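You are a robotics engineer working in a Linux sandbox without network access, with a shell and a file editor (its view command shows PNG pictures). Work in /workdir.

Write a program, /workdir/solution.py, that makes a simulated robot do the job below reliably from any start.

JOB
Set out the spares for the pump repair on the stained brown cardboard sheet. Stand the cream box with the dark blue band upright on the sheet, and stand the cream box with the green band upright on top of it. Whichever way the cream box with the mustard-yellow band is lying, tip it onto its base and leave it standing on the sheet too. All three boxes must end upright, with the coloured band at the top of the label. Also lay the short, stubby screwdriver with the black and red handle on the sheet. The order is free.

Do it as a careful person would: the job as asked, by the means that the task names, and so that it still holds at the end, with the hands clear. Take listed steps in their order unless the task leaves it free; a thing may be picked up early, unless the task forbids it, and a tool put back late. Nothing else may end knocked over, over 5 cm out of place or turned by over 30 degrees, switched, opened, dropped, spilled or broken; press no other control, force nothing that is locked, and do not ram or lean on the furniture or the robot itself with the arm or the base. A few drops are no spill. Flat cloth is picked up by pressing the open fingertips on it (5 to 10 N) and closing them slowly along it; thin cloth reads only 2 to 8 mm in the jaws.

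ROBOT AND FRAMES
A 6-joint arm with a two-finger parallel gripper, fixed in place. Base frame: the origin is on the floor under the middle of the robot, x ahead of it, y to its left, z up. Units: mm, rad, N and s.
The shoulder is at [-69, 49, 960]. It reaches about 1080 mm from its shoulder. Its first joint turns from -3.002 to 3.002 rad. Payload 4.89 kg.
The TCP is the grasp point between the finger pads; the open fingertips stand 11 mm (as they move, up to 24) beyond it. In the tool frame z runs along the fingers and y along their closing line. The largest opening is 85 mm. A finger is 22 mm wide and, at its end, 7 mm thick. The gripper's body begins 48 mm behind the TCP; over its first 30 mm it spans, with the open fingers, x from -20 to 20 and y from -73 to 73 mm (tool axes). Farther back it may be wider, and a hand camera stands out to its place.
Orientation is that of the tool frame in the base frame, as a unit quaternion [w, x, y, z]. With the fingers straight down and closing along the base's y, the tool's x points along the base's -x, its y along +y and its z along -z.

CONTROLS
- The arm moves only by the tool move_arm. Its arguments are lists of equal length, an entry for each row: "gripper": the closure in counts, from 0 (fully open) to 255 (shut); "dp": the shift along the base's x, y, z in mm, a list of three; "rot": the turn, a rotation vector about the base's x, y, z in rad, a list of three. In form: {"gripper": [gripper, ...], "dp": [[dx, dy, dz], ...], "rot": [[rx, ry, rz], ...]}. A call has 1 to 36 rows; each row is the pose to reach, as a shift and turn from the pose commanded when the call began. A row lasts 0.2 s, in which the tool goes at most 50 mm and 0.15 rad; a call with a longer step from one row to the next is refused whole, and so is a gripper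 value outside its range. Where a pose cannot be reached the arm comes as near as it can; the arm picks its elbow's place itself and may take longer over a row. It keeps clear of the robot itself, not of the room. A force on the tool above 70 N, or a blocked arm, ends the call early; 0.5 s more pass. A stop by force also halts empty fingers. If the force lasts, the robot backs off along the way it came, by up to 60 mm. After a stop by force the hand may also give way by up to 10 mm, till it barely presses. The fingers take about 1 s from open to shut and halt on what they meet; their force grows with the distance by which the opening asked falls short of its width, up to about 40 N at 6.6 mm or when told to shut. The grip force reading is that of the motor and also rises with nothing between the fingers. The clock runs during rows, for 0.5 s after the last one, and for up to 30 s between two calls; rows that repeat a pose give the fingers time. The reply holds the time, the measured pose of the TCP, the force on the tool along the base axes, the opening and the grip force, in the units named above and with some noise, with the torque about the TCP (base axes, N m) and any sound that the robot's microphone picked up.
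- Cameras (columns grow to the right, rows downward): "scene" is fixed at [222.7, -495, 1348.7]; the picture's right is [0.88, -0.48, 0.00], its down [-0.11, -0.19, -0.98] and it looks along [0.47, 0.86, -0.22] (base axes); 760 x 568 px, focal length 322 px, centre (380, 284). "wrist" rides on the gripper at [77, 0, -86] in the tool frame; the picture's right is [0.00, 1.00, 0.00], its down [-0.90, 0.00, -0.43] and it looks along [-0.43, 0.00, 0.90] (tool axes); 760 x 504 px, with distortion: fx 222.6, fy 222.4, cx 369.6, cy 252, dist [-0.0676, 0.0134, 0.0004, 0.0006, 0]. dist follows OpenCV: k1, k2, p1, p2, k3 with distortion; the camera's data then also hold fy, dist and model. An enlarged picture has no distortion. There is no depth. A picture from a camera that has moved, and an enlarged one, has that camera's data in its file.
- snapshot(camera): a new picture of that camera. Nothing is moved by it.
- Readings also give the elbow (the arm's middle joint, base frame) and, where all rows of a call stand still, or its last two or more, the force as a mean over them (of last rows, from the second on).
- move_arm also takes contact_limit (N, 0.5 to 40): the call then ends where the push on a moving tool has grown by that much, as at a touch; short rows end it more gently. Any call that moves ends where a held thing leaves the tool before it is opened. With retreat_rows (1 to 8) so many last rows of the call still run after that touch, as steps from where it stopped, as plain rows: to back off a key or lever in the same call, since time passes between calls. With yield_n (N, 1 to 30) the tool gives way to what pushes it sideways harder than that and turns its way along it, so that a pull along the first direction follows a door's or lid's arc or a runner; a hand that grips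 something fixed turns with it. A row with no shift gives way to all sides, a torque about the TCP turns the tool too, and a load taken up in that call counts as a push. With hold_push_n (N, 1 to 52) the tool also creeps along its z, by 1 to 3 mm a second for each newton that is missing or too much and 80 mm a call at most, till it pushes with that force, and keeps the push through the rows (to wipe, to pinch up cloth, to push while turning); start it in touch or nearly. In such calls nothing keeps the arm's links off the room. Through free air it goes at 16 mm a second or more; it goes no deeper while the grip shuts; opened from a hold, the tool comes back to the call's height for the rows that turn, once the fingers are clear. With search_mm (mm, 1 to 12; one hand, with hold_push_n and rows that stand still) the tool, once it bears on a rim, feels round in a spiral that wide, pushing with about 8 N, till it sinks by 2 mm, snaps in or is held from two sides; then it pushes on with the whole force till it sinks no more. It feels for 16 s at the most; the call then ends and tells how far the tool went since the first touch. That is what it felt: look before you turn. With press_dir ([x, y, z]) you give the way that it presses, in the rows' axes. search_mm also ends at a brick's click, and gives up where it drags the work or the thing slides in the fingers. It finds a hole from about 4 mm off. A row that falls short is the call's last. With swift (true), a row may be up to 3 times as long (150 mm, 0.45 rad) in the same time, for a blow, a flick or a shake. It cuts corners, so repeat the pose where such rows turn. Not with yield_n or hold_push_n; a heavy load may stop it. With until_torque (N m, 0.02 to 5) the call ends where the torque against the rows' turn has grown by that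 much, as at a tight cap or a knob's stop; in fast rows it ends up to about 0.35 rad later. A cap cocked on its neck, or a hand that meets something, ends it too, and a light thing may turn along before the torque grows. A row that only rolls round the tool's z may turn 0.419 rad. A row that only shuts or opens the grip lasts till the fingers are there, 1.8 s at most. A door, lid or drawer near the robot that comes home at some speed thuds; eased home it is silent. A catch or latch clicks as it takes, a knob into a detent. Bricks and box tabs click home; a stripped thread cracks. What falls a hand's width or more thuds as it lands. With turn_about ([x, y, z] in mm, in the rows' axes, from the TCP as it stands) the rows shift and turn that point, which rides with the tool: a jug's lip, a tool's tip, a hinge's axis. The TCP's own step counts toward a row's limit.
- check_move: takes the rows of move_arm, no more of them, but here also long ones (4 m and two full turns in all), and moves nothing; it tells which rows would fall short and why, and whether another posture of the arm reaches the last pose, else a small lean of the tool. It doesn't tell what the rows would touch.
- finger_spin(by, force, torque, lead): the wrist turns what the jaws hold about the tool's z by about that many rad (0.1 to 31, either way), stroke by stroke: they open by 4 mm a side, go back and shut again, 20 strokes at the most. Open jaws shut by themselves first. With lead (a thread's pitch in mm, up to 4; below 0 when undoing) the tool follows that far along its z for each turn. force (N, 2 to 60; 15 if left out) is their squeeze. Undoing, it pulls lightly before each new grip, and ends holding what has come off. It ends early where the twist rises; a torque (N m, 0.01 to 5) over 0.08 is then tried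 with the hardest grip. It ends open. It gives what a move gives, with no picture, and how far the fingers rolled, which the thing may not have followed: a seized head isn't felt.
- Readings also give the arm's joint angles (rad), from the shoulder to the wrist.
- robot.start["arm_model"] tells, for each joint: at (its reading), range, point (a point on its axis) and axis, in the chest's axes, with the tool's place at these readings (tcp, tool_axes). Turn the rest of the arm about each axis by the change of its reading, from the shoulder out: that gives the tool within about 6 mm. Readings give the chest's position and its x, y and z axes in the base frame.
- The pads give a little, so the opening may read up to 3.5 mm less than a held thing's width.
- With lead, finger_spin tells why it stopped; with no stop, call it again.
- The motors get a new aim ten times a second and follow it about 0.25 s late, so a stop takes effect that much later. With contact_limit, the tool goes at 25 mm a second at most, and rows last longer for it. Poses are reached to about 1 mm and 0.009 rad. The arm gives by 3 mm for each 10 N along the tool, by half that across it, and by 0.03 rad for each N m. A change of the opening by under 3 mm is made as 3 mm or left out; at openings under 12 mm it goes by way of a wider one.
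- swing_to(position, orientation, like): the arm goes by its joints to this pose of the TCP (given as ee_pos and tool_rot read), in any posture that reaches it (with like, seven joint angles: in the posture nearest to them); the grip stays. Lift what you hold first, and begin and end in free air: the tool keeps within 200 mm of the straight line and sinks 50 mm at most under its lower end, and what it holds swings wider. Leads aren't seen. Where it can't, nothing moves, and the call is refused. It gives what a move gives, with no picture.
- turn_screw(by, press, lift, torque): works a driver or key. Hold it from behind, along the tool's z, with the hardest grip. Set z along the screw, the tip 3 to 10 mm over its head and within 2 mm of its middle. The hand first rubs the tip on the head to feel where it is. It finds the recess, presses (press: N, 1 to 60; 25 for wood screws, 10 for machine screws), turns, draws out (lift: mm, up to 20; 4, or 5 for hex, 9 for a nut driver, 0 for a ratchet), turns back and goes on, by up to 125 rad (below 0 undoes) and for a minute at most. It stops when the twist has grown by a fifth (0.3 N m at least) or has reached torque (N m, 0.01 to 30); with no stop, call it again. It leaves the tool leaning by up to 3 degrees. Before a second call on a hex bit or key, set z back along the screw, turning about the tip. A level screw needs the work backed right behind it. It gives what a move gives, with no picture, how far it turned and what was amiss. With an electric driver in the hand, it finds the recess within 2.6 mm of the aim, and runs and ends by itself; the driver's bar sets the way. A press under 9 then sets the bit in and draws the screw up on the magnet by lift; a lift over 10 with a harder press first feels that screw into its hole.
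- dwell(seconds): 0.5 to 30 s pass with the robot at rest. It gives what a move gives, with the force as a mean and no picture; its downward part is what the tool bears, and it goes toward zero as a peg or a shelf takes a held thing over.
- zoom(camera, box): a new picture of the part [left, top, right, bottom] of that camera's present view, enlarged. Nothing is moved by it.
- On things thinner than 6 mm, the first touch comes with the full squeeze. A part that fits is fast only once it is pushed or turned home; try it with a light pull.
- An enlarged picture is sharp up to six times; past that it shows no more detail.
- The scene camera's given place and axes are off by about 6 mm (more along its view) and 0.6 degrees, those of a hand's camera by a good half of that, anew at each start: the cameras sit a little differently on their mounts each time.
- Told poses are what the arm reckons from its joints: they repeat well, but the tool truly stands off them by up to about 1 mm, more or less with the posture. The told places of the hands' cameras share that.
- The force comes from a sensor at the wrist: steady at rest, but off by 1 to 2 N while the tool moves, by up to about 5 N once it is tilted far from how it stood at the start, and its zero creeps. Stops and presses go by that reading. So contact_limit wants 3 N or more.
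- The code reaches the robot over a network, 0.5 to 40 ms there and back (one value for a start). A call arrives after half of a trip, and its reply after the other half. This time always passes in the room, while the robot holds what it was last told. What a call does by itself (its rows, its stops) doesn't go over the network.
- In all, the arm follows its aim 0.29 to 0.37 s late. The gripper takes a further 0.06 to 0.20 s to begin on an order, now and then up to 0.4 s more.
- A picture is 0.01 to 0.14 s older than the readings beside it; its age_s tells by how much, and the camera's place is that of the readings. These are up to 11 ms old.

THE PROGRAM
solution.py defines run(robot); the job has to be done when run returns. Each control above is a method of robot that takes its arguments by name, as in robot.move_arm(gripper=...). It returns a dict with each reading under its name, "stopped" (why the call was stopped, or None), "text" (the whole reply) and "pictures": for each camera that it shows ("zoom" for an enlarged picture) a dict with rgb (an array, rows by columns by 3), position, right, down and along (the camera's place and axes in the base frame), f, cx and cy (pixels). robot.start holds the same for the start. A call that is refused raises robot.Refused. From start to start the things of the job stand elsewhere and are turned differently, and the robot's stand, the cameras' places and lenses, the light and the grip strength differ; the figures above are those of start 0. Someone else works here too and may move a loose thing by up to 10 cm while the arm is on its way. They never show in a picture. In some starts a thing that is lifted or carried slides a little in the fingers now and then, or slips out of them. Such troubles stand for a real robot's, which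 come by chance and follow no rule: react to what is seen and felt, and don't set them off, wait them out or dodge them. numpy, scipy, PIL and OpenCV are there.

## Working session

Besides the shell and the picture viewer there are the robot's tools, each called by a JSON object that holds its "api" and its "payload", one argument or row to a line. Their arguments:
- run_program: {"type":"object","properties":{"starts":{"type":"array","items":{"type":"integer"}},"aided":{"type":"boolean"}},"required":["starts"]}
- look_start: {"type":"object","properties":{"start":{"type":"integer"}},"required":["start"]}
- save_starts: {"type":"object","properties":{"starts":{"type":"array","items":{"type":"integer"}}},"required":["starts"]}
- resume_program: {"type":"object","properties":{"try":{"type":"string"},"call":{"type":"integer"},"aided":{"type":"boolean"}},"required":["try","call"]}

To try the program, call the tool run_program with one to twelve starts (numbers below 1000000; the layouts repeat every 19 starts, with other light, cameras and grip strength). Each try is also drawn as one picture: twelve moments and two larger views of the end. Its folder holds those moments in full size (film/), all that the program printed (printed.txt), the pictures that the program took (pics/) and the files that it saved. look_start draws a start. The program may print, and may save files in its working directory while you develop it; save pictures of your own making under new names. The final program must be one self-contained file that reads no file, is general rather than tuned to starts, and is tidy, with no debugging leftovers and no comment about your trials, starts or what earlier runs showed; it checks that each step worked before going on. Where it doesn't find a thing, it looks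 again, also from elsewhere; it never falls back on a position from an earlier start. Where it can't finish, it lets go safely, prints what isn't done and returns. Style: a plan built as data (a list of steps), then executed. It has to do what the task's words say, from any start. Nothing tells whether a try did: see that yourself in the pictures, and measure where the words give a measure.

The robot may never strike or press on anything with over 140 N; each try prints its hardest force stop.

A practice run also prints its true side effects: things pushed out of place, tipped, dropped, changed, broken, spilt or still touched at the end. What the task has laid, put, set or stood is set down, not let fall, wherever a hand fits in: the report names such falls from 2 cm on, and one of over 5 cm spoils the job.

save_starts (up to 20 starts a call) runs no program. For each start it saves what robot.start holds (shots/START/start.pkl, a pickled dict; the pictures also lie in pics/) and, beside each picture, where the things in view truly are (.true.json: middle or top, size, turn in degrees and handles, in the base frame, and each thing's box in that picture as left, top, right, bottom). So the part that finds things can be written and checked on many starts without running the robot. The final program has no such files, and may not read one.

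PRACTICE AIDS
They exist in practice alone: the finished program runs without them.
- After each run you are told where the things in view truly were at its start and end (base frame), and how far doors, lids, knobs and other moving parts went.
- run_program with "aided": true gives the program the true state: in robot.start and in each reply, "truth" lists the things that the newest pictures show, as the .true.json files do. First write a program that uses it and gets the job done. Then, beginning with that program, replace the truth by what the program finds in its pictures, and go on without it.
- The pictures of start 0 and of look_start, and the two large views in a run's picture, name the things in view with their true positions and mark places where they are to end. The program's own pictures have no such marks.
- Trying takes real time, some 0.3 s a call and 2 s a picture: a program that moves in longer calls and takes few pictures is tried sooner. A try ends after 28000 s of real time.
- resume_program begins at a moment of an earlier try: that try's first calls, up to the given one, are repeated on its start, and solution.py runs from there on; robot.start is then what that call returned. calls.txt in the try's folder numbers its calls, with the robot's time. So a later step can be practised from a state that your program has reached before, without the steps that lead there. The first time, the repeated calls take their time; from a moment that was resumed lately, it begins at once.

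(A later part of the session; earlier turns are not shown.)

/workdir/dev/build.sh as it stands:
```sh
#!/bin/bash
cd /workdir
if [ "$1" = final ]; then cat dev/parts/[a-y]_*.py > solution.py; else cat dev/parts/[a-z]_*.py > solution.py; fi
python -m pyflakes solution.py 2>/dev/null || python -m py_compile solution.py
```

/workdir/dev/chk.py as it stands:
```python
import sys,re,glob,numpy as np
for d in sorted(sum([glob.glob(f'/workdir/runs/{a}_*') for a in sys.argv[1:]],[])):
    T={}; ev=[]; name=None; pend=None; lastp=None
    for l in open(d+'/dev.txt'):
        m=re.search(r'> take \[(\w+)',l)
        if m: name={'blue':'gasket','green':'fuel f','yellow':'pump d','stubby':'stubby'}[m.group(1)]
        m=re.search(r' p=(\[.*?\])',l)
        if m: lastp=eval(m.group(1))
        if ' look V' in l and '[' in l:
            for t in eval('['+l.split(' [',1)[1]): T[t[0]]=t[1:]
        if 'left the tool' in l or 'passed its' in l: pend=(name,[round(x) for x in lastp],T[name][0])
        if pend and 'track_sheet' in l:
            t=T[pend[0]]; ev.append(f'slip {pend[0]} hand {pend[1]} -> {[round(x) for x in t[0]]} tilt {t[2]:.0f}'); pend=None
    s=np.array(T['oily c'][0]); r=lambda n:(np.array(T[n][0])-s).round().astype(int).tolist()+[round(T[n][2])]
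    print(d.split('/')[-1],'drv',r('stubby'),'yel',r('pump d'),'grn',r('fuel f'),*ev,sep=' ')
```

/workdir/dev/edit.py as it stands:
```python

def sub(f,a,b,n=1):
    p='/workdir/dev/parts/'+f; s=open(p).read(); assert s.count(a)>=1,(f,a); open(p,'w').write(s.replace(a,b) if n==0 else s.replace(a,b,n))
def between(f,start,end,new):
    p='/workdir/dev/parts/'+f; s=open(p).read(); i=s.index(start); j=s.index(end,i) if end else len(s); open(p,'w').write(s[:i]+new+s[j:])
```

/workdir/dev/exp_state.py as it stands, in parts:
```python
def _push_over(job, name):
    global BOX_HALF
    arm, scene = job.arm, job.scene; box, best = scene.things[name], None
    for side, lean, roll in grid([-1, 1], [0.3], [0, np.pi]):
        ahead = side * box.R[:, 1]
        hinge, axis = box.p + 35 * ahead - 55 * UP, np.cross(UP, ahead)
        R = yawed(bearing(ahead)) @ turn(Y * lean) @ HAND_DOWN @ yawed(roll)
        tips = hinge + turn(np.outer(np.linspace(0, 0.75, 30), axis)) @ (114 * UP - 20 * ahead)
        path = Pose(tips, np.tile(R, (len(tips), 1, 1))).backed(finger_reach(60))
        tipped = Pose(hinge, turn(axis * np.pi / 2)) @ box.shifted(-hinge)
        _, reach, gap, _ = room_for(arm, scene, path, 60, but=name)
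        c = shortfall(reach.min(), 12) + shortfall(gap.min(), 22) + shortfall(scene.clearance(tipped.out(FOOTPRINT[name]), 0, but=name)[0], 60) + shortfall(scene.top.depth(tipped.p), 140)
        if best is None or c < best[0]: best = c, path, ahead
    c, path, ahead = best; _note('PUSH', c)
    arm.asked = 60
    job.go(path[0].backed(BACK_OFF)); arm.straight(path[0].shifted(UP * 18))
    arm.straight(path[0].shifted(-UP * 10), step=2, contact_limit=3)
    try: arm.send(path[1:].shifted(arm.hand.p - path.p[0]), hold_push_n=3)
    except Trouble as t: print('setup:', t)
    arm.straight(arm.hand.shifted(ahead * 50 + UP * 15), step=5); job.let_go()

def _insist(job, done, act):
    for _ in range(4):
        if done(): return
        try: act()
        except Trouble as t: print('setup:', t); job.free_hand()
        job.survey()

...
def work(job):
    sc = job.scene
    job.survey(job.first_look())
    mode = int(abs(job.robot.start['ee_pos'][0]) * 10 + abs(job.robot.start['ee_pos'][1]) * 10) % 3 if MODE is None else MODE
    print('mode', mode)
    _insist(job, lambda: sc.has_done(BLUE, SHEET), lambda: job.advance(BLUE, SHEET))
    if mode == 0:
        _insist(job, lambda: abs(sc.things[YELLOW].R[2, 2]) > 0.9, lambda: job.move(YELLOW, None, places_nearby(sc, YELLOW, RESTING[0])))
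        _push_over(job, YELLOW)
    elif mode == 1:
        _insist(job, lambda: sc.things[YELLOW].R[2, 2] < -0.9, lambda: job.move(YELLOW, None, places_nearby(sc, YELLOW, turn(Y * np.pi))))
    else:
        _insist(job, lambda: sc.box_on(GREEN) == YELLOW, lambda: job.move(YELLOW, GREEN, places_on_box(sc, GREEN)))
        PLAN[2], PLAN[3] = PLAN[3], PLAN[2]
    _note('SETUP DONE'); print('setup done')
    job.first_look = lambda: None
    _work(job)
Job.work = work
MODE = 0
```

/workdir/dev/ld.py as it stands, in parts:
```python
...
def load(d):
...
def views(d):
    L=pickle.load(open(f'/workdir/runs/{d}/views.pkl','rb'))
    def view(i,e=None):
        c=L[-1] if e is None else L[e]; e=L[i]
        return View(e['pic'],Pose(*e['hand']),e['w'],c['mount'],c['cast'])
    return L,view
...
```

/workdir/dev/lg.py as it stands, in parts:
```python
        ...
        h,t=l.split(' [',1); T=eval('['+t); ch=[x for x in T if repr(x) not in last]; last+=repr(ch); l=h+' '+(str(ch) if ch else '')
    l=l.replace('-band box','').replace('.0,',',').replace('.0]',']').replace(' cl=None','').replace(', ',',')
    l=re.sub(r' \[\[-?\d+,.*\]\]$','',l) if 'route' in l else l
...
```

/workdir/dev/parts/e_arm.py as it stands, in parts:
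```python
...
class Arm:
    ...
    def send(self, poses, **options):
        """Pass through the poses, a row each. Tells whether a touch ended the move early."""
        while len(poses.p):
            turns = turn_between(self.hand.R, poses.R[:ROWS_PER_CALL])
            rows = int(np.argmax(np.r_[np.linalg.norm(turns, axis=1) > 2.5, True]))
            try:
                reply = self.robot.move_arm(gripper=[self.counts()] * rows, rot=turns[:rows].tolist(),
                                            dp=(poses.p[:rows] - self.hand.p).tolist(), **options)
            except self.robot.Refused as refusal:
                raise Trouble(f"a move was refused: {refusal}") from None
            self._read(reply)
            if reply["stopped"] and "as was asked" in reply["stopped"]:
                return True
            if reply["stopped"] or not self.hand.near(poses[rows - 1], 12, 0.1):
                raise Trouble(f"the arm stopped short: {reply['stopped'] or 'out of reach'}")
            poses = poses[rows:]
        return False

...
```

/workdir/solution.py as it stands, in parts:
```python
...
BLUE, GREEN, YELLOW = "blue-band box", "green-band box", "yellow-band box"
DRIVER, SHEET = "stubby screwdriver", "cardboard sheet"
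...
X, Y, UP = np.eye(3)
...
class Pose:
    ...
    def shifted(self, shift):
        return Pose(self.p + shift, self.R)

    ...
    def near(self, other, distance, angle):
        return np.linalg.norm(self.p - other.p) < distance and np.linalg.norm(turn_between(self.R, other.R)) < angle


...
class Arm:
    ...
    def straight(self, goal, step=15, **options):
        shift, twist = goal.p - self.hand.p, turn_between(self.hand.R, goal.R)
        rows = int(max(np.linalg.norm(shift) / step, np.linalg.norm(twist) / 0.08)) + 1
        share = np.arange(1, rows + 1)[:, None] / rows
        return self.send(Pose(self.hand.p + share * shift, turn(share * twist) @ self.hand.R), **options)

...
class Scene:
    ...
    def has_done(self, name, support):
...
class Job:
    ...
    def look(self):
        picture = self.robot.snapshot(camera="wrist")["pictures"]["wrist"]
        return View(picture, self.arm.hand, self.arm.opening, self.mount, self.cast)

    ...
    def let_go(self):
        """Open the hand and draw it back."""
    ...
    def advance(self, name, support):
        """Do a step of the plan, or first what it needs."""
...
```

View /workdir/runs/025_start2/film.png

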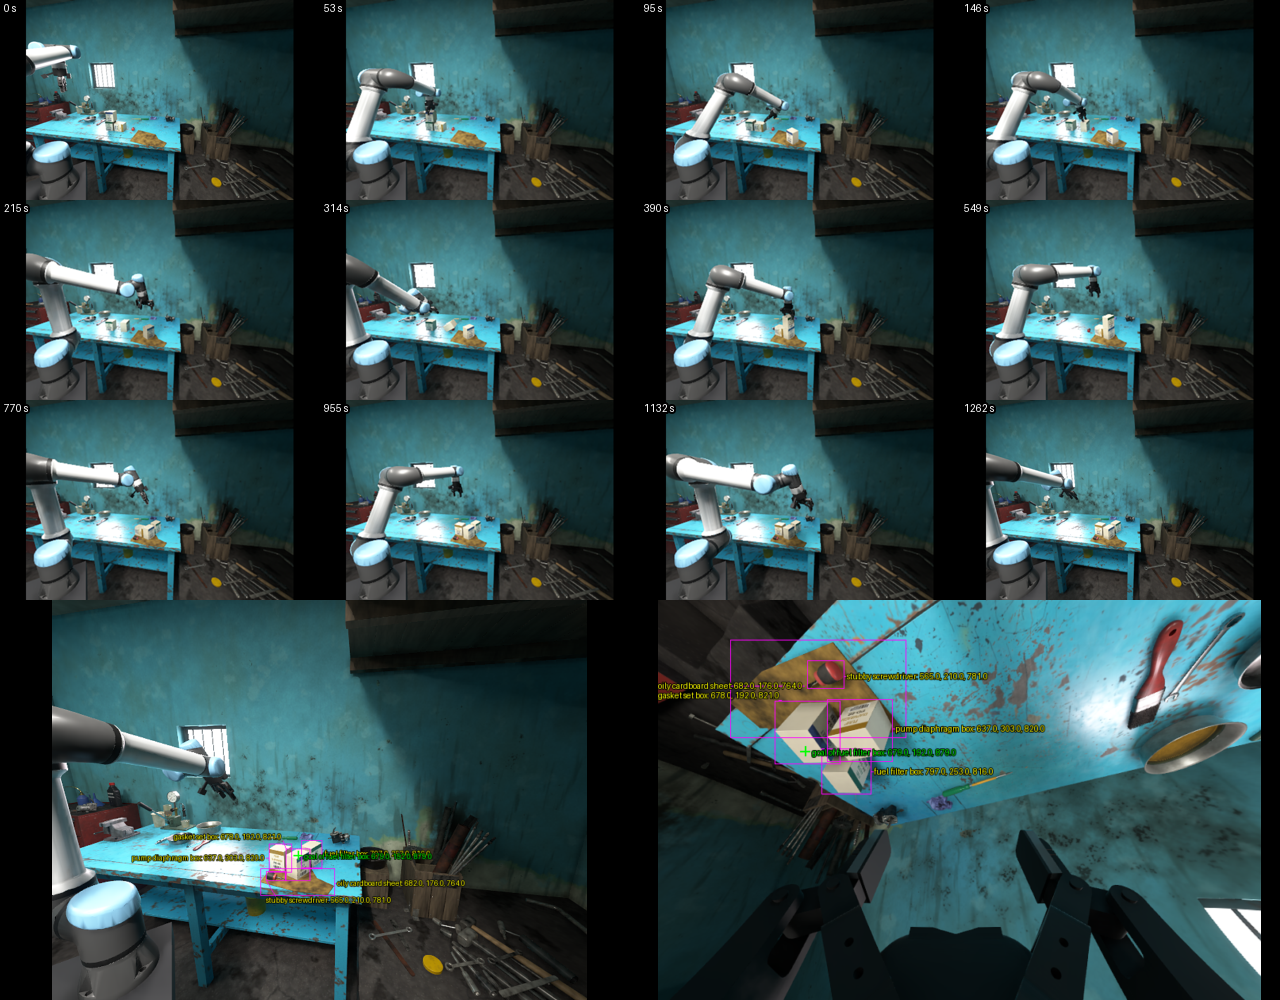

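```bash
cd /workdir; grep -E "advance|name_boxes|find_boxes|track_sheet|calibrate|choose_grip|SETUP|PUSH|stopped in" runs/025_start2/dev.txt | sed -E 's/-band box//g; s/ x\[[^]]*\]//g' | cut -c1-230 | head -90
```

```text
   0.9  = calibrate [762.55, [-1.63, 0.837, 2.277, -0.001, 0.001, -0.003]]
   3.1  = find_boxes [V?, V0, V1] [([403.0, 585.0, 819.0], 0.93), ([668.0, 109.0, 822.0], 0.91), ([532.0, 473.0, 820.0], 0.89)]
   5.7  = calibrate [759.10, [-1.473, -0.211, 4.516, -0.002, 0.001, -0.004]]
  10.6  = find_boxes [V0, V1, V2, V3, V4] [([403.0, 587.0, 815.0], 0.93), ([669.0, 110.0, 822.0], 0.92), ([532.0, 475.0, 815.0], 0.91)]
  10.6  = name_boxes [{green: ([403.3, 586.6, 814.5] z[0.0, -0.01, 1.0]), blue: ([668.6, 109.8, 821.5] z[-0.01, 0.01, 1.0]), yellow: ([532.3, 474.6, 815.2] z[0.0, -0.0, 1.0])}, []]
  12.6  = track_sheet ([0.0, 2.3, 0.0] z[0.0, 0.0, 1.0])
  13.7 > advance [blue, cardboard sheet]
  14.7  = choose_grip [([-0.0, 0.0, 35.0] z[0.0, 0.0, -1.0]), ([679.8, 199.9, 819.1] z[0.0, 0.0, 1.0])]
  17.2  = track_sheet ([2.5, 2.4, 0.0] z[0.0, 0.0, 1.0])
  17.2    #26 t=207.8 rows=15 cl=4 p=[681.1, 200.0, 849.1] F=[-0.5, 0.1, 0.7] w=68.8/7.9 q7=-0.073 ['stopped in row 13: the force on the tool changed by as much as was ask']
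  17.3  = track_sheet ([2.5, 2.5, 0.0] z[0.0, 0.0, 1.0])
  20.5  = find_boxes [V11, V12, V13] [([403.0, 587.0, 814.0], 0.93), ([532.0, 475.0, 814.0], 0.92), ([680.0, 200.0, 821.0], 0.9)]
  20.5  = name_boxes [{green: ([403.0, 586.9, 814.0] z[-0.01, -0.01, 1.0]), yellow: ([532.3, 475.0, 814.2] z[0.0, -0.01, 1.0]), blue: ([679.8, 199.7, 821.0] z[-0.01, 0.0, 1.0])}, []]
  22.3  = track_sheet None
  30.1  = find_boxes [V11, V12, V13, V15, V16, V17, V18] [([532.0, 475.0, 815.0], 0.92), ([403.0, 586.0, 814.0], 0.92), ([680.0, 200.0, 821.0], 0.89)]
  30.1  = name_boxes [{yellow: ([532.1, 474.9, 814.8] z[0.0, -0.01, 1.0]), green: ([403.0, 586.5, 814.4] z[-0.0, -0.02, 1.0]), blue: ([679.7, 200.1, 821.1] z[-0.01, 0.0, 1.0])}, []]
  33.3  = track_sheet None
  40.3  = find_boxes [V15, V16, V17, V18, V20, V21, V22, V23] [([532.0, 475.0, 814.0], 0.92), ([403.0, 586.0, 814.0], 0.91), ([680.0, 200.0, 821.0], 0.9)]
  40.3  = name_boxes [{yellow: ([532.3, 474.8, 814.4] z[0.0, -0.0, 1.0]), green: ([403.1, 586.5, 814.4] z[0.0, -0.01, 1.0]), blue: ([679.7, 200.2, 821.1] z[-0.01, 0.0, 1.0])}, []]
  44.0  = track_sheet None
  45.9 PUSH 69.66666662924808
  46.5    #60 t=290.4 rows=15 cl=3 p=[548.4, 461.7, 889.8] F=[-0.1, 0.4, 2.1] w=60.5/0.3 q7=1.143 ['stopped in row 13: the force on the tool changed by as much as was ask']
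  46.5 SETUP DONE
  49.6  = find_boxes [V25, V26, V27] [([403.0, 587.0, 814.0], 0.94), ([680.0, 200.0, 821.0], 0.91)]
  49.6  = name_boxes [{green: ([403.0, 586.9, 813.8] z[-0.0, -0.01, 1.0]), blue: ([679.9, 199.6, 820.8] z[-0.01, 0.0, 1.0])}, []]
  50.3  = track_sheet None
  57.2  = find_boxes [V25, V26, V27, V28, V29, V30, V31] [([403.0, 587.0, 814.0], 0.93), ([680.0, 200.0, 821.0], 0.9)]
  57.2  = name_boxes [{green: ([403.0, 586.6, 814.2] z[-0.0, -0.02, 1.0]), blue: ([679.6, 200.0, 821.3] z[-0.01, 0.0, 1.0])}, []]
  59.6  = track_sheet None
  65.4  = find_boxes [V28, V29, V30, V31, V32, V33, V34, V35] [([403.0, 587.0, 814.0], 0.92), ([680.0, 200.0, 821.0], 0.91)]
  65.4  = name_boxes [{green: ([402.9, 586.6, 814.5] z[0.01, -0.01, 1.0]), blue: ([679.6, 200.2, 821.2] z[-0.01, 0.01, 1.0])}, []]
  68.1  = track_sheet None
  69.4 > advance [green, blue]
  69.4  = choose_grip [([-0.0, 0.0, 35.0] z[0.0, 0.0, -1.0]), ([679.6, 200.2, 929.1] z[-0.0, 0.0, 1.0])]
  71.8    #102 t=388.6 rows=15 cl=4 p=[675.6, 192.3, 965.5] F=[0.3, 0.3, -0.7] w=68.8/9.7 q7=-0.215 ['stopped in row 14: the force on the tool changed by as much as was ask']
  76.7  = find_boxes [V42, V43, V44] [([678.0, 192.0, 820.0], 0.91), ([635.0, 278.0, 809.0], 0.91), ([677.0, 192.0, 931.0], 0.82)]
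  76.7  = name_boxes [{blue: ([677.9, 192.1, 819.8] z[-0.01, 0.01, 1.0]), yellow: ([634.7, 278.2, 808.7] z[0.45, -0.89, 0.0]), green: ([676.6, 191.8, 930.8] z[-0.01, 0.0, 1.0])}, []]
  78.7  = track_sheet None
  88.2  = find_boxes [V42, V43, V44, V46, V47, V48, V49] [([634.0, 278.0, 809.0], 0.87), ([678.0, 192.0, 819.0], 0.82), ([677.0, 192.0, 930.0], 0.8)]
  88.2  = name_boxes [{yellow: ([634.4, 278.0, 809.4] z[0.44, -0.9, 0.01]), blue: ([678.0, 192.5, 818.7] z[-0.01, 0.01, 1.0]), green: ([677.4, 192.5, 930.1] z[-0.03, 0.0, 1.0])}, []]
  91.3  = track_sheet None
 100.0  = find_boxes [V46, V47, V48, V49, V51, V52, V53, V54] [([635.0, 278.0, 809.0], 0.82), ([677.0, 193.0, 930.0], 0.79), ([678.0, 193.0, 818.0], 0.79)]
 100.1  = name_boxes [{yellow: ([634.5, 277.9, 809.5] z[0.44, -0.9, 0.01]), green: ([677.4, 192.7, 929.7] z[-0.02, 0.0, 1.0]), blue: ([678.4, 192.6, 817.9] z[-0.0, 0.0, 1.0])}, []]
 103.6  = track_sheet None
 105.3 > advance [stubby screwdriver, cardboard sheet]
 106.5  = choose_grip [([2.0, -2.4, 13.1] z[-0.15, 0.18, -0.97]), ([549.8, 229.9, 780.6] z[0.0, 0.0, 1.0])]
 108.8    #144 t=489.4 rows=26 cl=None p=[517.9, 404.7, 835.7] F=[0.3, -0.3, -0.3] w=27.9/0.0 q7=-0.215 ['stopped in row 11: the held thing left the tool; the commanded pose is']
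 113.5  = find_boxes [V59, V60, V61] [([678.0, 192.0, 819.0], 0.95), ([635.0, 278.0, 810.0], 0.91), ([677.0, 192.0, 929.0], 0.79)]
 113.5  = name_boxes [{blue: ([678.3, 191.9, 819.2] z[-0.01, 0.01, 1.0]), yellow: ([634.5, 277.6, 809.7] z[0.45, -0.89, 0.0]), green: ([676.5, 192.1, 928.9] z[-0.0, 0.01, 1.0])}, []]
 115.3  = track_sheet None
 126.7  = find_boxes [V59, V60, V61, V63, V64, V65, V66] [([634.0, 278.0, 810.0], 0.88), ([678.0, 192.0, 819.0], 0.83), ([677.0, 192.0, 930.0], 0.8)]
 126.7  = name_boxes [{yellow: ([634.3, 277.6, 809.8] z[0.44, -0.9, 0.01]), blue: ([678.1, 192.0, 818.9] z[-0.0, 0.01, 1.0]), green: ([677.3, 192.2, 929.8] z[-0.02, 0.0, 1.0])}, []]
 129.8  = track_sheet None
 140.3  = find_boxes [V63, V64, V65, V66, V68, V69, V70, V71] [([634.0, 278.0, 809.0], 0.84), ([678.0, 192.0, 818.0], 0.79), ([677.0, 193.0, 929.0], 0.77)]
 140.3  = name_boxes [{yellow: ([634.4, 277.7, 809.5] z[0.44, -0.9, 0.01]), blue: ([678.4, 192.4, 818.1] z[-0.0, 0.01, 1.0]), green: ([677.5, 192.6, 929.1] z[-0.02, -0.0, 1.0])}, []]
 144.1  = track_sheet None
 145.7 > advance [stubby screwdriver, cardboard sheet]
 146.8  = choose_grip [([-1.7, -1.0, 11.3] z[0.15, 0.09, -0.98]), ([549.8, 229.9, 780.6] z[0.0, 0.0, 1.0])]
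 149.2  = track_sheet ([-2.4, 4.8, 0.0] z[0.0, 0.0, 1.0])
 149.2    #188 t=601.0 rows=15 cl=4 p=[547.5, 230.6, 792.1] F=[0.4, 0.8, 1.6] w=34.7/23.8 q7=1.105 ['stopped in row 13: the force on the tool changed by as much as was ask']
 149.3  = track_sheet ([-4.8, 4.7, 0.0] z[0.0, 0.0, 1.0])
 153.9  = find_boxes [V78, V79, V80] [([635.0, 278.0, 809.0], 0.91), ([678.0, 192.0, 819.0], 0.91), ([677.0, 192.0, 930.0], 0.81)]
 153.9  = name_boxes [{yellow: ([634.8, 277.9, 809.3] z[0.45, -0.89, 0.0]), blue: ([678.2, 191.8, 819.3] z[-0.01, 0.0, 1.0]), green: ([676.6, 192.0, 929.8] z[-0.01, 0.0, 1.0])}, []]
 154.9  = track_sheet None
 165.0  = find_boxes [V78, V79, V80, V81, V82, V83, V84] [([634.0, 278.0, 810.0], 0.87), ([678.0, 192.0, 819.0], 0.82), ([677.0, 192.0, 930.0], 0.81)]
 165.1  = name_boxes [{yellow: ([634.5, 278.0, 809.5] z[0.44, -0.9, 0.01]), blue: ([678.1, 192.0, 818.5] z[-0.01, 0.0, 1.0]), green: ([677.1, 192.3, 930.3] z[-0.02, 0.0, 1.0])}, []]
 167.5  = track_sheet None
 177.2  = find_boxes [V81, V82, V83, V84, V85, V86, V87, V88] [([634.0, 278.0, 810.0], 0.82), ([678.0, 192.0, 818.0], 0.8), ([677.0, 193.0, 930.0], 0.79)]
 177.2  = name_boxes [{yellow: ([634.3, 277.9, 809.6] z[0.44, -0.9, 0.01]), blue: ([678.4, 192.5, 818.0] z[-0.0, 0.01, 1.0]), green: ([677.2, 192.6, 930.3] z[-0.02, 0.0, 1.0])}, []]
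 180.3  = track_sheet None
 181.9 > advance [blue, cardboard sheet]
 182.4  = choose_grip [([-0.0, 0.0, 35.0] z[0.0, 0.0, -1.0]), ([797.2, 252.6, 814.1] z[-0.0, 0.0, 1.0])]
 185.1    #225 t=691.8 rows=15 cl=4 p=[796.7, 252.9, 850.2] F=[0.8, 0.4, -0.7] w=69.1/6.6 q7=-0.159 ['stopped in row 14: the force on the tool changed by as much as was ask']
 188.5  = find_boxes [V94, V95, V96] [([678.0, 192.0, 820.0], 0.95), ([635.0, 278.0, 809.0], 0.91), ([797.0, 252.0, 818.0], 0.79)]
 188.5  = name_boxes [{blue: ([678.0, 191.6, 820.2] z[-0.01, 0.0, 1.0]), yellow: ([634.9, 277.6, 809.3] z[0.45, -0.89, 0.0]), green: ([797.4, 251.9, 817.6] z[-0.0, -0.0, 1.0])}, []]
 189.6  = track_sheet None
 196.4  = find_boxes [V94, V95, V96, V97, V98, V99, V100] [([678.0, 191.0, 821.0], 0.93), ([797.0, 252.0, 816.0], 0.9), ([635.0, 278.0, 809.0], 0.89)]
 196.4  = name_boxes [{blue: ([677.7, 191.5, 820.9] z[-0.01, 0.0, 1.0]), green: ([796.6, 252.2, 816.3] z[-0.02, -0.01, 1.0]), yellow: ([634.6, 277.6, 809.5] z[0.44, -0.9, 0.01])}, []]
 199.1  = track_sheet None
 205.4  = find_boxes [V97, V98, V99, V100, V101, V102, V103, V104] [([797.0, 252.0, 817.0], 0.9), ([678.0, 192.0, 821.0], 0.9), ([634.0, 278.0, 810.0], 0.87)]
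 205.4  = name_boxes [{green: ([796.9, 252.5, 816.7] z[-0.03, -0.02, 1.0]), blue: ([678.0, 191.5, 820.6] z[-0.01, 0.0, 1.0]), yellow: ([634.4, 277.7, 809.8] z[0.44, -0.9, 0.01])}, []]
 208.1  = track_sheet None
 209.6 > advance [blue, cardboard sheet]
 210.1  = choose_grip None
 213.7  = find_boxes [V105, V106, V107] [([678.0, 192.0, 820.0], 0.95), ([635.0, 278.0, 809.0], 0.92), ([797.0, 252.0, 818.0], 0.8)]
 213.7  = name_boxes [{blue: ([678.0, 191.7, 820.2] z[-0.01, -0.0, 1.0]), yellow: ([634.9, 277.8, 809.4] z[0.45, -0.89, 0.0]), green: ([797.2, 252.1, 817.6] z[-0.0, -0.0, 1.0])}, []]
 214.9  = track_sheet None
 221.9  = find_boxes [V105, V106, V107, V108, V109, V110, V111] [([678.0, 192.0, 821.0], 0.94), ([796.0, 252.0, 817.0], 0.91), ([635.0, 278.0, 810.0], 0.89)]
 222.0  = name_boxes [{blue: ([677.7, 191.7, 821.1] z[-0.01, 0.0, 1.0]), green: ([796.4, 252.1, 816.8] z[-0.02, -0.01, 1.0]), yellow: ([634.7, 277.6, 809.9] z[0.45, -0.89, 0.01])}, []]
 225.1  = track_sheet None
```

```bash
cd /workdir; python - <<'EOF'
s=open('/workdir/dev/exp_state.py').read()
s=s.replace("""    _insist(job, lambda: sc.has_done(BLUE, SHEET)""","""    _insist(job, lambda: sc.has_done(DRIVER, SHEET), lambda: job.advance(DRIVER, SHEET))
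    _insist(job, lambda: sc.has_done(BLUE, SHEET)""")
s=s.replace("""    arm.straight(arm.hand.shifted(ahead * 50 + UP * 15), step=5); job.let_go()""","""    arm.straight(arm.hand.shifted(ahead * 50 + UP * 15), step=5); job.let_go(); job.look()""")
open('/workdir/dev/exp_state.py','w').write(s)
EOF
dev/build.sh; cat dev/exp_state.py >> solution.py; python -m py_compile solution.py
```

```text
(no output)
```

{"api": "run_program", "payload": {
  "starts": [2,4,7],
  "aided": true
}}

```text
start 2: the program ran to its end; ended at 353 s after 177 calls; force stops 0; side effects: none; picture: runs/026_start2/film.png
truly, at the start (base frame, mm): gasket set box middle [414.0, 576.0, 925.0], turned -45.0 degrees; oily cardboard sheet middle [681.0, 176.0, 764.0], turned -45.0 degrees; fuel filter box middle [403.0, 587.0, 815.0], turned -45.0 degrees; pump diaphragm box middle [485.0, 505.0, 805.0], turned -47.0 degrees; stubby screwdriver middle [609.0, 445.0, 776.0], turned 68.0 degrees
truly, at the end (base frame, mm): gasket set box middle [660.0, 111.0, 821.0], turned -60.0 degrees; oily cardboard sheet middle [681.0, 176.0, 764.0], turned -45.0 degrees; fuel filter box middle [660.0, 111.0, 931.0], turned -61.0 degrees; pump diaphragm box middle [588.0, 224.0, 820.0], turned 120.0 degrees
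truly, parts that move: oily pump priming lever turns from 0 (shut) to 16 (open) degrees: -0 at the start, -0 to -0 on the way, -0 at the end; oily pump rocker arm turns from 0 (shut) to 13 (open) degrees: -0 at the start, -0 to -0 on the way, -0 at the end
mode 0
setup done
Looking again: the arm stopped short: stopped in row 4: the held thing left the tool; the commanded pose is now the measured one.
All the spares are set out.

start 4: the program ran to its end; ended at 400 s after 200 calls; force stops 0; side effects: none; picture: runs/026_start4/film.png
truly, at the start (base frame, mm): gasket set box middle [414.0, 576.0, 925.0], turned -45.0 degrees; oily cardboard sheet middle [681.0, 176.0, 764.0], turned -45.0 degrees; fuel filter box middle [403.0, 587.0, 815.0], turned -45.0 degrees; pump diaphragm box middle [485.0, 505.0, 805.0], turned -47.0 degrees; stubby screwdriver middle [671.0, 630.0, 776.0], turned -89.0 degrees
truly, at the end (base frame, mm): gasket set box middle [660.0, 111.0, 821.0], turned -60.0 degrees; oily cardboard sheet middle [681.0, 176.0, 764.0], turned -45.0 degrees; fuel filter box middle [660.0, 110.0, 931.0], turned -60.0 degrees; pump diaphragm box middle [595.0, 221.0, 820.0], turned 116.0 degrees; stubby screwdriver middle [685.0, 220.0, 780.0], turned 126.0 degrees
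truly, parts that move: oily pump rocker arm turns from 0 (shut) to 13 (open) degrees: -0 at the start, -0 to -0 on the way, -0 at the end; oily pump priming lever turns from 0 (shut) to 16 (open) degrees: -0 at the start, -0 to -0 on the way, -0 at the end
mode 0
setup: the arm stopped short: stopped in row 16: the held thing left the tool; the commanded pose is now the measured one
setup done
Looking again: the arm stopped short: out of reach.
Looking again: the arm stopped short: stopped in row 8: the held thing left the tool; the commanded pose is now the measured one.
All the spares are set out.

start 7: the program ran to its end; ended at 336 s after 164 calls; force stops 0; side effects: none; picture: runs/026_start7/film.png
truly, at the start (base frame, mm): gasket set box middle [379.0, 611.0, 925.0], turned -45.0 degrees; oily cardboard sheet middle [645.0, 212.0, 764.0], turned -45.0 degrees; fuel filter box middle [367.0, 622.0, 815.0], turned -45.0 degrees; pump diaphragm box middle [450.0, 540.0, 805.0], turned -47.0 degrees; stubby screwdriver middle [826.0, 445.0, 776.0], turned -173.0 degrees
truly, at the end (base frame, mm): gasket set box middle [638.0, 151.0, 821.0], turned -90.0 degrees; oily cardboard sheet middle [645.0, 212.0, 764.0], turned -45.0 degrees; fuel filter box middle [638.0, 150.0, 931.0], turned -90.0 degrees; pump diaphragm box middle [607.0, 295.0, 820.0], turned 118.0 degrees; stubby screwdriver middle [547.0, 235.0, 781.0], turned 119.0 degrees
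truly, parts that move: oily pump rocker arm turns from 0 (shut) to 13 (open) degrees: -0 at the start, -0 to -0 on the way, -0 at the end; oily pump priming lever turns from 0 (shut) to 16 (open) degrees: -0 at the start, -0 to -0 on the way, -0 at the end
mode 0
setup done
All the spares are set out.
```

```bash
cd /workdir; for s in 2 4 7; do echo == $s; awk '/SETUP DONE/{f=1} f&&/advance \[yellow/{g++} g==1{print}' runs/026_start$s/dev.txt | grep -v "route to" | sed -E "s/\('gasket[^)]*\), //; s/\('fuel f[^)]*\), //; s/, \('stubby[^)]*\)//" | cut -c1-190 | head -12; done; python dev/chk.py 026
```

```text
== 2
  48.3 > advance [yellow-band box, cardboard sheet]
  48.9    #100 t=203.9 rows=25 cl=None p=[527.1, 344.7, 944.7] F=[1.4, -0.4, 2.8] w=60.5/0.0 q7=2.089 
  48.9    #101 t=205.7 rows=6 cl=None p=[508.7, 399.2, 915.1] F=[1.3, 0.7, 2.1] w=60.5/0.1 q7=2.707 
  49.0    #102 look V37 [('oily c', [681.0, 176.0, 764.0], -45.0, 1), ('pump d', [556.0, 459.0, 795.0], 50.0, 90)]
  49.0    #103 t=207.4 rows=5 cl=None p=[532.7, 429.4, 868.0] F=[1.1, 0.5, 2.9] w=60.5/0.0 q7=2.737 
  49.0    #104 t=210.2 rows=14 cl=3 p=[533.1, 428.8, 850.8] F=[0.6, -0.4, 2.6] w=60.5/0.2 q7=2.737 ['stopped in row 11: the force on the tool changed by as much as was ask']
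  49.0    #105 t=216.6 rows=29 cl=None p=[485.0, 367.6, 818.8] F=[0.9, 0.9, 2.9] w=60.5/0.0 q7=2.66 
  49.0 > let_go []
  49.0    #106 t=218.2 rows=3 cl=None p=[485.0, 367.7, 818.8] F=[1.2, 1.0, 2.7] w=78.4/0.0 q7=2.67 
  49.0    #107 t=220.0 rows=6 cl=None p=[459.5, 336.9, 881.6] F=[1.2, 0.2, 2.5] w=78.4/0.0 q7=2.621 
  49.0 > survey []
  49.7    #108 t=226.1 rows=24 cl=None p=[423.3, 386.1, 1003.5] F=[2.2, 0.8, 2.6] w=85.2/0.0 q7=0.464 
== 4
  55.6 > advance [yellow-band box, cardboard sheet]
  56.3    #121 t=248.8 rows=24 cl=None p=[562.9, 384.7, 947.5] F=[0.0, 0.6, -1.2] w=60.4/0.1 q7=2.098 
  56.3    #122 t=250.7 rows=6 cl=None p=[550.9, 447.3, 915.1] F=[1.0, 0.5, -1.4] w=60.4/0.0 q7=2.731 
  56.4    #123 look V42 [('oily c', [681.0, 176.0, 764.0], -45.0, 1), ('pump d', [598.0, 508.0, 795.0], 52.0, 90)]
  56.4    #124 t=252.4 rows=5 cl=None p=[574.3, 478.5, 870.1] F=[0.5, 0.5, -1.6] w=60.4/0.0 q7=2.758 
  56.4    #125 t=255.3 rows=15 cl=3 p=[575.1, 478.6, 851.6] F=[0.8, 0.6, -0.1] w=60.4/0.9 q7=2.758 ['stopped in row 12: the force on the tool changed by as much as was ask']
  56.4    #126 t=261.8 rows=29 cl=None p=[530.3, 421.0, 810.7] F=[0.7, 0.2, -1.1] w=58.8/0.1 q7=2.712 
  56.4 > free_hand []
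  56.4 > let_go []
  56.4    #127 t=263.4 rows=3 cl=None p=[530.3, 421.0, 810.7] F=[0.6, 0.3, -1.2] w=76.8/0.0 q7=2.712 
  56.4    #128 t=265.3 rows=6 cl=None p=[506.2, 389.4, 874.3] F=[0.8, 0.4, -1.3] w=76.8/0.1 q7=2.672 
  56.4 > survey []
== 7
  50.0 > advance [yellow-band box, cardboard sheet]
  50.6    #102 t=214.4 rows=25 cl=None p=[489.1, 399.3, 941.8] F=[1.3, 0.2, 0.6] w=60.0/0.0 q7=2.344 
  50.6    #103 t=216.2 rows=5 cl=None p=[469.8, 440.4, 916.3] F=[1.2, 0.3, 0.7] w=60.0/0.1 q7=2.843 
  50.7    #104 look V37 [('oily c', [645.0, 212.0, 764.0], -45.0, 1), ('pump d', [518.0, 498.0, 795.0], 50.0, 90)]
  50.7    #105 t=217.9 rows=5 cl=None p=[494.9, 470.4, 869.8] F=[0.8, -0.1, 1.0] w=60.0/0.0 q7=2.866 
  50.7    #106 t=220.9 rows=14 cl=3 p=[495.0, 470.3, 851.5] F=[0.8, 0.0, 2.2] w=60.0/0.0 q7=2.866 ['stopped in row 12: the force on the tool changed by as much as was ask']
  50.7    #107 t=227.4 rows=29 cl=None p=[446.6, 412.3, 815.5] F=[0.9, 1.0, 0.7] w=60.0/0.1 q7=2.815 
  50.7 > let_go []
  50.7    #108 t=229.2 rows=3 cl=None p=[446.6, 412.3, 815.5] F=[0.7, 0.9, 0.9] w=77.9/0.1 q7=2.815 
  50.7    #109 t=231.1 rows=6 cl=None p=[421.1, 382.5, 879.0] F=[1.4, 0.2, 0.1] w=77.9/0.2 q7=2.782 
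  50.7 > survey []
  51.5    #110 t=237.5 rows=25 cl=None p=[393.0, 420.5, 1010.8] F=[1.1, 0.4, 0.4] w=84.7/0.0 q7=0.469 
026_start2 drv [5, 47, 18, 1] yel [-93, 48, 56, 1] grn [-21, -65, 167, 1] slip fuel f hand [404, 587, 888] -> [409, 595, 815] tilt 0
026_start4 drv [4, 44, 16, 79] yel [-86, 45, 56, 1] grn [-21, -66, 167, 1] slip stubby hand [641, 373, 828] -> [612, 394, 774] tilt 78 slip fuel f hand [522, 490, 897] -> [453, 555, 815] tilt 0
026_start7 drv [-98, 23, 17, 1] yel [-38, 83, 56, 1] grn [-7, -62, 167, 1]
```

```bash
cd /workdir; python - <<'EOF'
exec(open('/workdir/dev/edit.py').read())
sub('e_arm.py','''        while len(poses.p):
''','''        leeway = 30 if "hold_push_n" in options else 12
        while len(poses.p):
''')
sub('e_arm.py','self.hand.near(poses[rows - 1], 12, 0.1)','self.hand.near(poses[rows - 1], leeway, 0.1)')
s=open('/workdir/dev/exp_state.py').read()
s=s.replace("MODE = 0","MODE = None").replace("% 3 if MODE","% 2 + 1 if MODE")
open('/workdir/dev/exp_state.py','w').write(s)
EOF
dev/build.sh; cat dev/exp_state.py >> solution.py; python -m py_compile solution.py
```

```text
(no output)
```

{"api": "run_program", "payload": {
  "starts": [5,8,10,11],
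  "aided": true
}}

```text
start 5: the program ran to its end; ended at 446 s after 239 calls; force stops 0; side effects: card sheet was pushed out of place; picture: runs/027_start5/film.png
truly, at the start (base frame, mm): gasket set box middle [414.0, 717.0, 925.0], turned -45.0 degrees; oily cardboard sheet middle [681.0, 318.0, 764.0], turned -45.0 degrees; fuel filter box middle [403.0, 728.0, 815.0], turned -45.0 degrees; pump diaphragm box middle [485.0, 646.0, 805.0], turned -47.0 degrees; stubby screwdriver middle [797.0, 514.0, 776.0], turned -3.0 degrees
truly, at the end (base frame, mm): gasket set box middle [726.0, 329.0, 819.0], turned -71.0 degrees; oily cardboard sheet middle [730.0, 397.0, 762.0], turned -40.0 degrees; fuel filter box middle [726.0, 328.0, 929.0], turned -71.0 degrees; pump diaphragm box middle [622.0, 448.0, 819.0], turned 50.0 degrees; stubby screwdriver middle [722.0, 451.0, 780.0], turned 121.0 degrees; steel cleaning wire middle [968.0, 381.0, 761.0], turned -2.0 degrees
truly, parts that move: oily pump rocker arm turns from 0 (shut) to 13 (open) degrees: -0 at the start, -0 to -0 on the way, -0 at the end; oily pump priming lever turns from 0 (shut) to 16 (open) degrees: -0 at the start, -0 to -0 on the way, -0 at the end
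mode 1
setup: the arm stopped short: stopped in row 9: the held thing left the tool; the commanded pose is now the measured one
setup: the arm stopped short: stopped in row 5: the held thing left the tool; the commanded pose is now the measured one
setup done
Looking again: the arm stopped short: stopped in row 11: the held thing left the tool; the commanded pose is now the measured one.
Looking again: the green-band box has slid in the fingers.
All the spares are set out.

start 8: the program ran to its end; ended at 424 s after 218 calls; force stops 0; side effects: stubby tipped; picture: runs/027_start8/film.png
truly, at the start (base frame, mm): gasket set box middle [449.0, 611.0, 925.0], turned -45.0 degrees; oily cardboard sheet middle [716.0, 212.0, 764.0], turned -45.0 degrees; fuel filter box middle [438.0, 622.0, 815.0], turned -45.0 degrees; pump diaphragm box middle [521.0, 540.0, 805.0], turned -47.0 degrees; stubby screwdriver middle [875.0, 471.0, 776.0], turned 144.0 degrees
truly, at the end (base frame, mm): gasket set box middle [709.0, 149.0, 821.0], turned -90.0 degrees; oily cardboard sheet middle [716.0, 211.0, 764.0], turned -45.0 degrees; fuel filter box middle [708.0, 148.0, 931.0], turned -90.0 degrees; pump diaphragm box middle [672.0, 297.0, 820.0], turned 130.0 degrees; stubby screwdriver middle [620.0, 223.0, 777.0], turned 115.0 degrees
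truly, parts that move: oily pump rocker arm turns from 0 (shut) to 13 (open) degrees: -0 at the start, -0 to -0 on the way, -0 at the end; oily pump priming lever turns from 0 (shut) to 16 (open) degrees: -0 at the start, -0 to -0 on the way, -0 at the end
mode 1
setup: the stubby screwdriver is not between the fingers
setup done
Looking again: the arm stopped short: stopped in row 12: the held thing left the tool; the commanded pose is now the measured one.
Looking again: the arm stopped short: stopped in row 7: the held thing left the tool; the commanded pose is now the measured one.
Looking again: the arm stopped short: stopped in row 9: the held thing left the tool; the commanded pose is now the measured one.
All the spares are set out.

start 10: the program ran to its end; ended at 354 s after 176 calls; force stops 0; side effects: none; picture: runs/027_start10/film.png
truly, at the start (base frame, mm): gasket set box middle [414.0, 717.0, 925.0], turned -45.0 degrees; oily cardboard sheet middle [681.0, 318.0, 764.0], turned -45.0 degrees; fuel filter box middle [403.0, 728.0, 815.0], turned -45.0 degrees; pump diaphragm box middle [485.0, 646.0, 805.0], turned -47.0 degrees; stubby screwdriver middle [656.0, 593.0, 776.0], turned -64.0 degrees
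truly, at the end (base frame, mm): gasket set box middle [659.0, 249.0, 821.0], turned -60.0 degrees; oily cardboard sheet middle [681.0, 318.0, 764.0], turned -45.0 degrees; fuel filter box middle [659.0, 249.0, 931.0], turned -60.0 degrees; pump diaphragm box middle [589.0, 370.0, 820.0], turned 130.0 degrees
truly, parts that move: oily pump rocker arm turns from 0 (shut) to 13 (open) degrees: -0 at the start, -0 to -0 on the way, -0 at the end; oily pump priming lever turns from 0 (shut) to 16 (open) degrees: -0 at the start, -0 to -0 on the way, -0 at the end
mode 2
setup: the stubby screwdriver is not between the fingers
setup done
All the spares are set out.

start 11: the program ran to its end; ended at 350 s after 187 calls; force stops 0; side effects: none; picture: runs/027_start11/film.png
truly, at the start (base frame, mm): gasket set box middle [308.0, 682.0, 925.0], turned -45.0 degrees; oily cardboard sheet middle [575.0, 282.0, 764.0], turned -45.0 degrees; fuel filter box middle [297.0, 693.0, 815.0], turned -45.0 degrees; pump diaphragm box middle [379.0, 611.0, 805.0], turned -47.0 degrees; stubby screwdriver middle [567.0, 610.0, 776.0], turned 66.0 degrees
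truly, at the end (base frame, mm): gasket set box middle [551.0, 212.0, 821.0], turned -50.0 degrees; oily cardboard sheet middle [575.0, 282.0, 764.0], turned -45.0 degrees; fuel filter box middle [551.0, 211.0, 931.0], turned -49.0 degrees; pump diaphragm box middle [481.0, 332.0, 820.0], turned -50.0 degrees
truly, parts that move: oily pump rocker arm turns from 0 (shut) to 13 (open) degrees: -0 at the start, -0 to -0 on the way, -0 at the end; oily pump priming lever turns from 0 (shut) to 16 (open) degrees: -0 at the start, -0 to -0 on the way, -0 at the end
mode 2
setup done
Looking again: the arm stopped short: stopped in row 5: the held thing left the tool; the commanded pose is now the measured one.
All the spares are set out.
```

```bash
cd /workdir; python dev/chk.py 027; python - <<'EOF'
import pickle
for run,key in (('027_start5','oily c'),('027_start8','stubby')):
    V=pickle.load(open(f'runs/{run}/views.pkl','rb')); last=None
    for i,v in enumerate(V):
        for t in v['truth'] or []:
            if t['name'].startswith(key):
                cur=(t['centre'],t['yaw'],t['tilt'])
                if last is None or max(abs(a-b) for a,b in zip(cur[0],last[0]))>2 or abs(cur[2]-last[2])>3: print(run,'V',i,'call',v['call'],cur,v['load'] and v['load'][0])
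                last=cur
    print([t for t in V[-2]['truth'] if t['name'].startswith(key)])
EOF
```

```text
027_start10 drv [-5, 55, 18, 1] yel [-92, 52, 56, 1] grn [-22, -69, 167, 1]
027_start11 drv [-1, 40, 18, 1] yel [-94, 50, 56, 1] grn [-24, -71, 167, 1] slip pump d hand [326, 490, 908] -> [299, 529, 815] tilt 0
027_start5 drv [-8, 54, 18, 0] yel [-108, 51, 57, 0] grn [-4, -69, 167, 0] slip stubby hand [742, 452, 825] -> [795, 499, 776] tilt 1 slip stubby hand [763, 477, 831] -> [789, 502, 776] tilt 5 slip fuel f hand [495, 538, 930] -> [450, 616, 815] tilt 0
027_start8 drv [-96, 12, 13, 135] yel [-44, 86, 56, 1] grn [-8, -63, 167, 1] slip fuel f hand [491, 390, 904] -> [475, 467, 815] tilt 0 slip fuel f hand [513, 363, 909] -> [487, 433, 815] tilt 0 slip fuel f hand [539, 266, 931] -> [514, 328, 815] tilt 0
027_start5 V 0 call 2 ([681.0, 318.0, 764.0], -45.0, 1) None
027_start5 V 9 call 25 ([732.0, 383.0, 762.0], -41.0, 0) None
027_start5 V 15 call 39 ([731.0, 390.0, 762.0], -41.0, 0) stubby screwdriver
027_start5 V 22 call 60 ([730.0, 397.0, 762.0], -40.0, 0) stubby screwdriver
[{'name': 'oily cardboard sheet', 'centre': [730.0, 397.0, 762.0], 'size': [345.0, 257.0, 4.0], 'yaw': -40.0, 'tilt': 0, 'foot_top_z': [760.0, 764.0]}]
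027_start8 V 0 call 2 ([875.0, 471.0, 776.0], 144.0, 0) None
027_start8 V 7 call 17 ([853.0, 388.0, 772.0], 154.0, 135) None
027_start8 V 13 call 33 ([853.0, 388.0, 810.0], 154.0, 135) stubby screwdriver
027_start8 V 14 call 35 ([719.0, 294.0, 816.0], 131.0, 134) stubby screwdriver
027_start8 V 15 call 37 ([620.0, 223.0, 815.0], 115.0, 135) stubby screwdriver
027_start8 V 16 call 40 ([620.0, 223.0, 778.0], 115.0, 135) stubby screwdriver
[{'name': 'stubby screwdriver', 'centre': [620.0, 223.0, 777.0], 'size': [95.0, 36.0, 33.0], 'yaw': 115.0, 'tilt': 135, 'foot_top_z': [743.0, 812.0], 'handles': [[630.0, 200.0, 783.0]]}]
```

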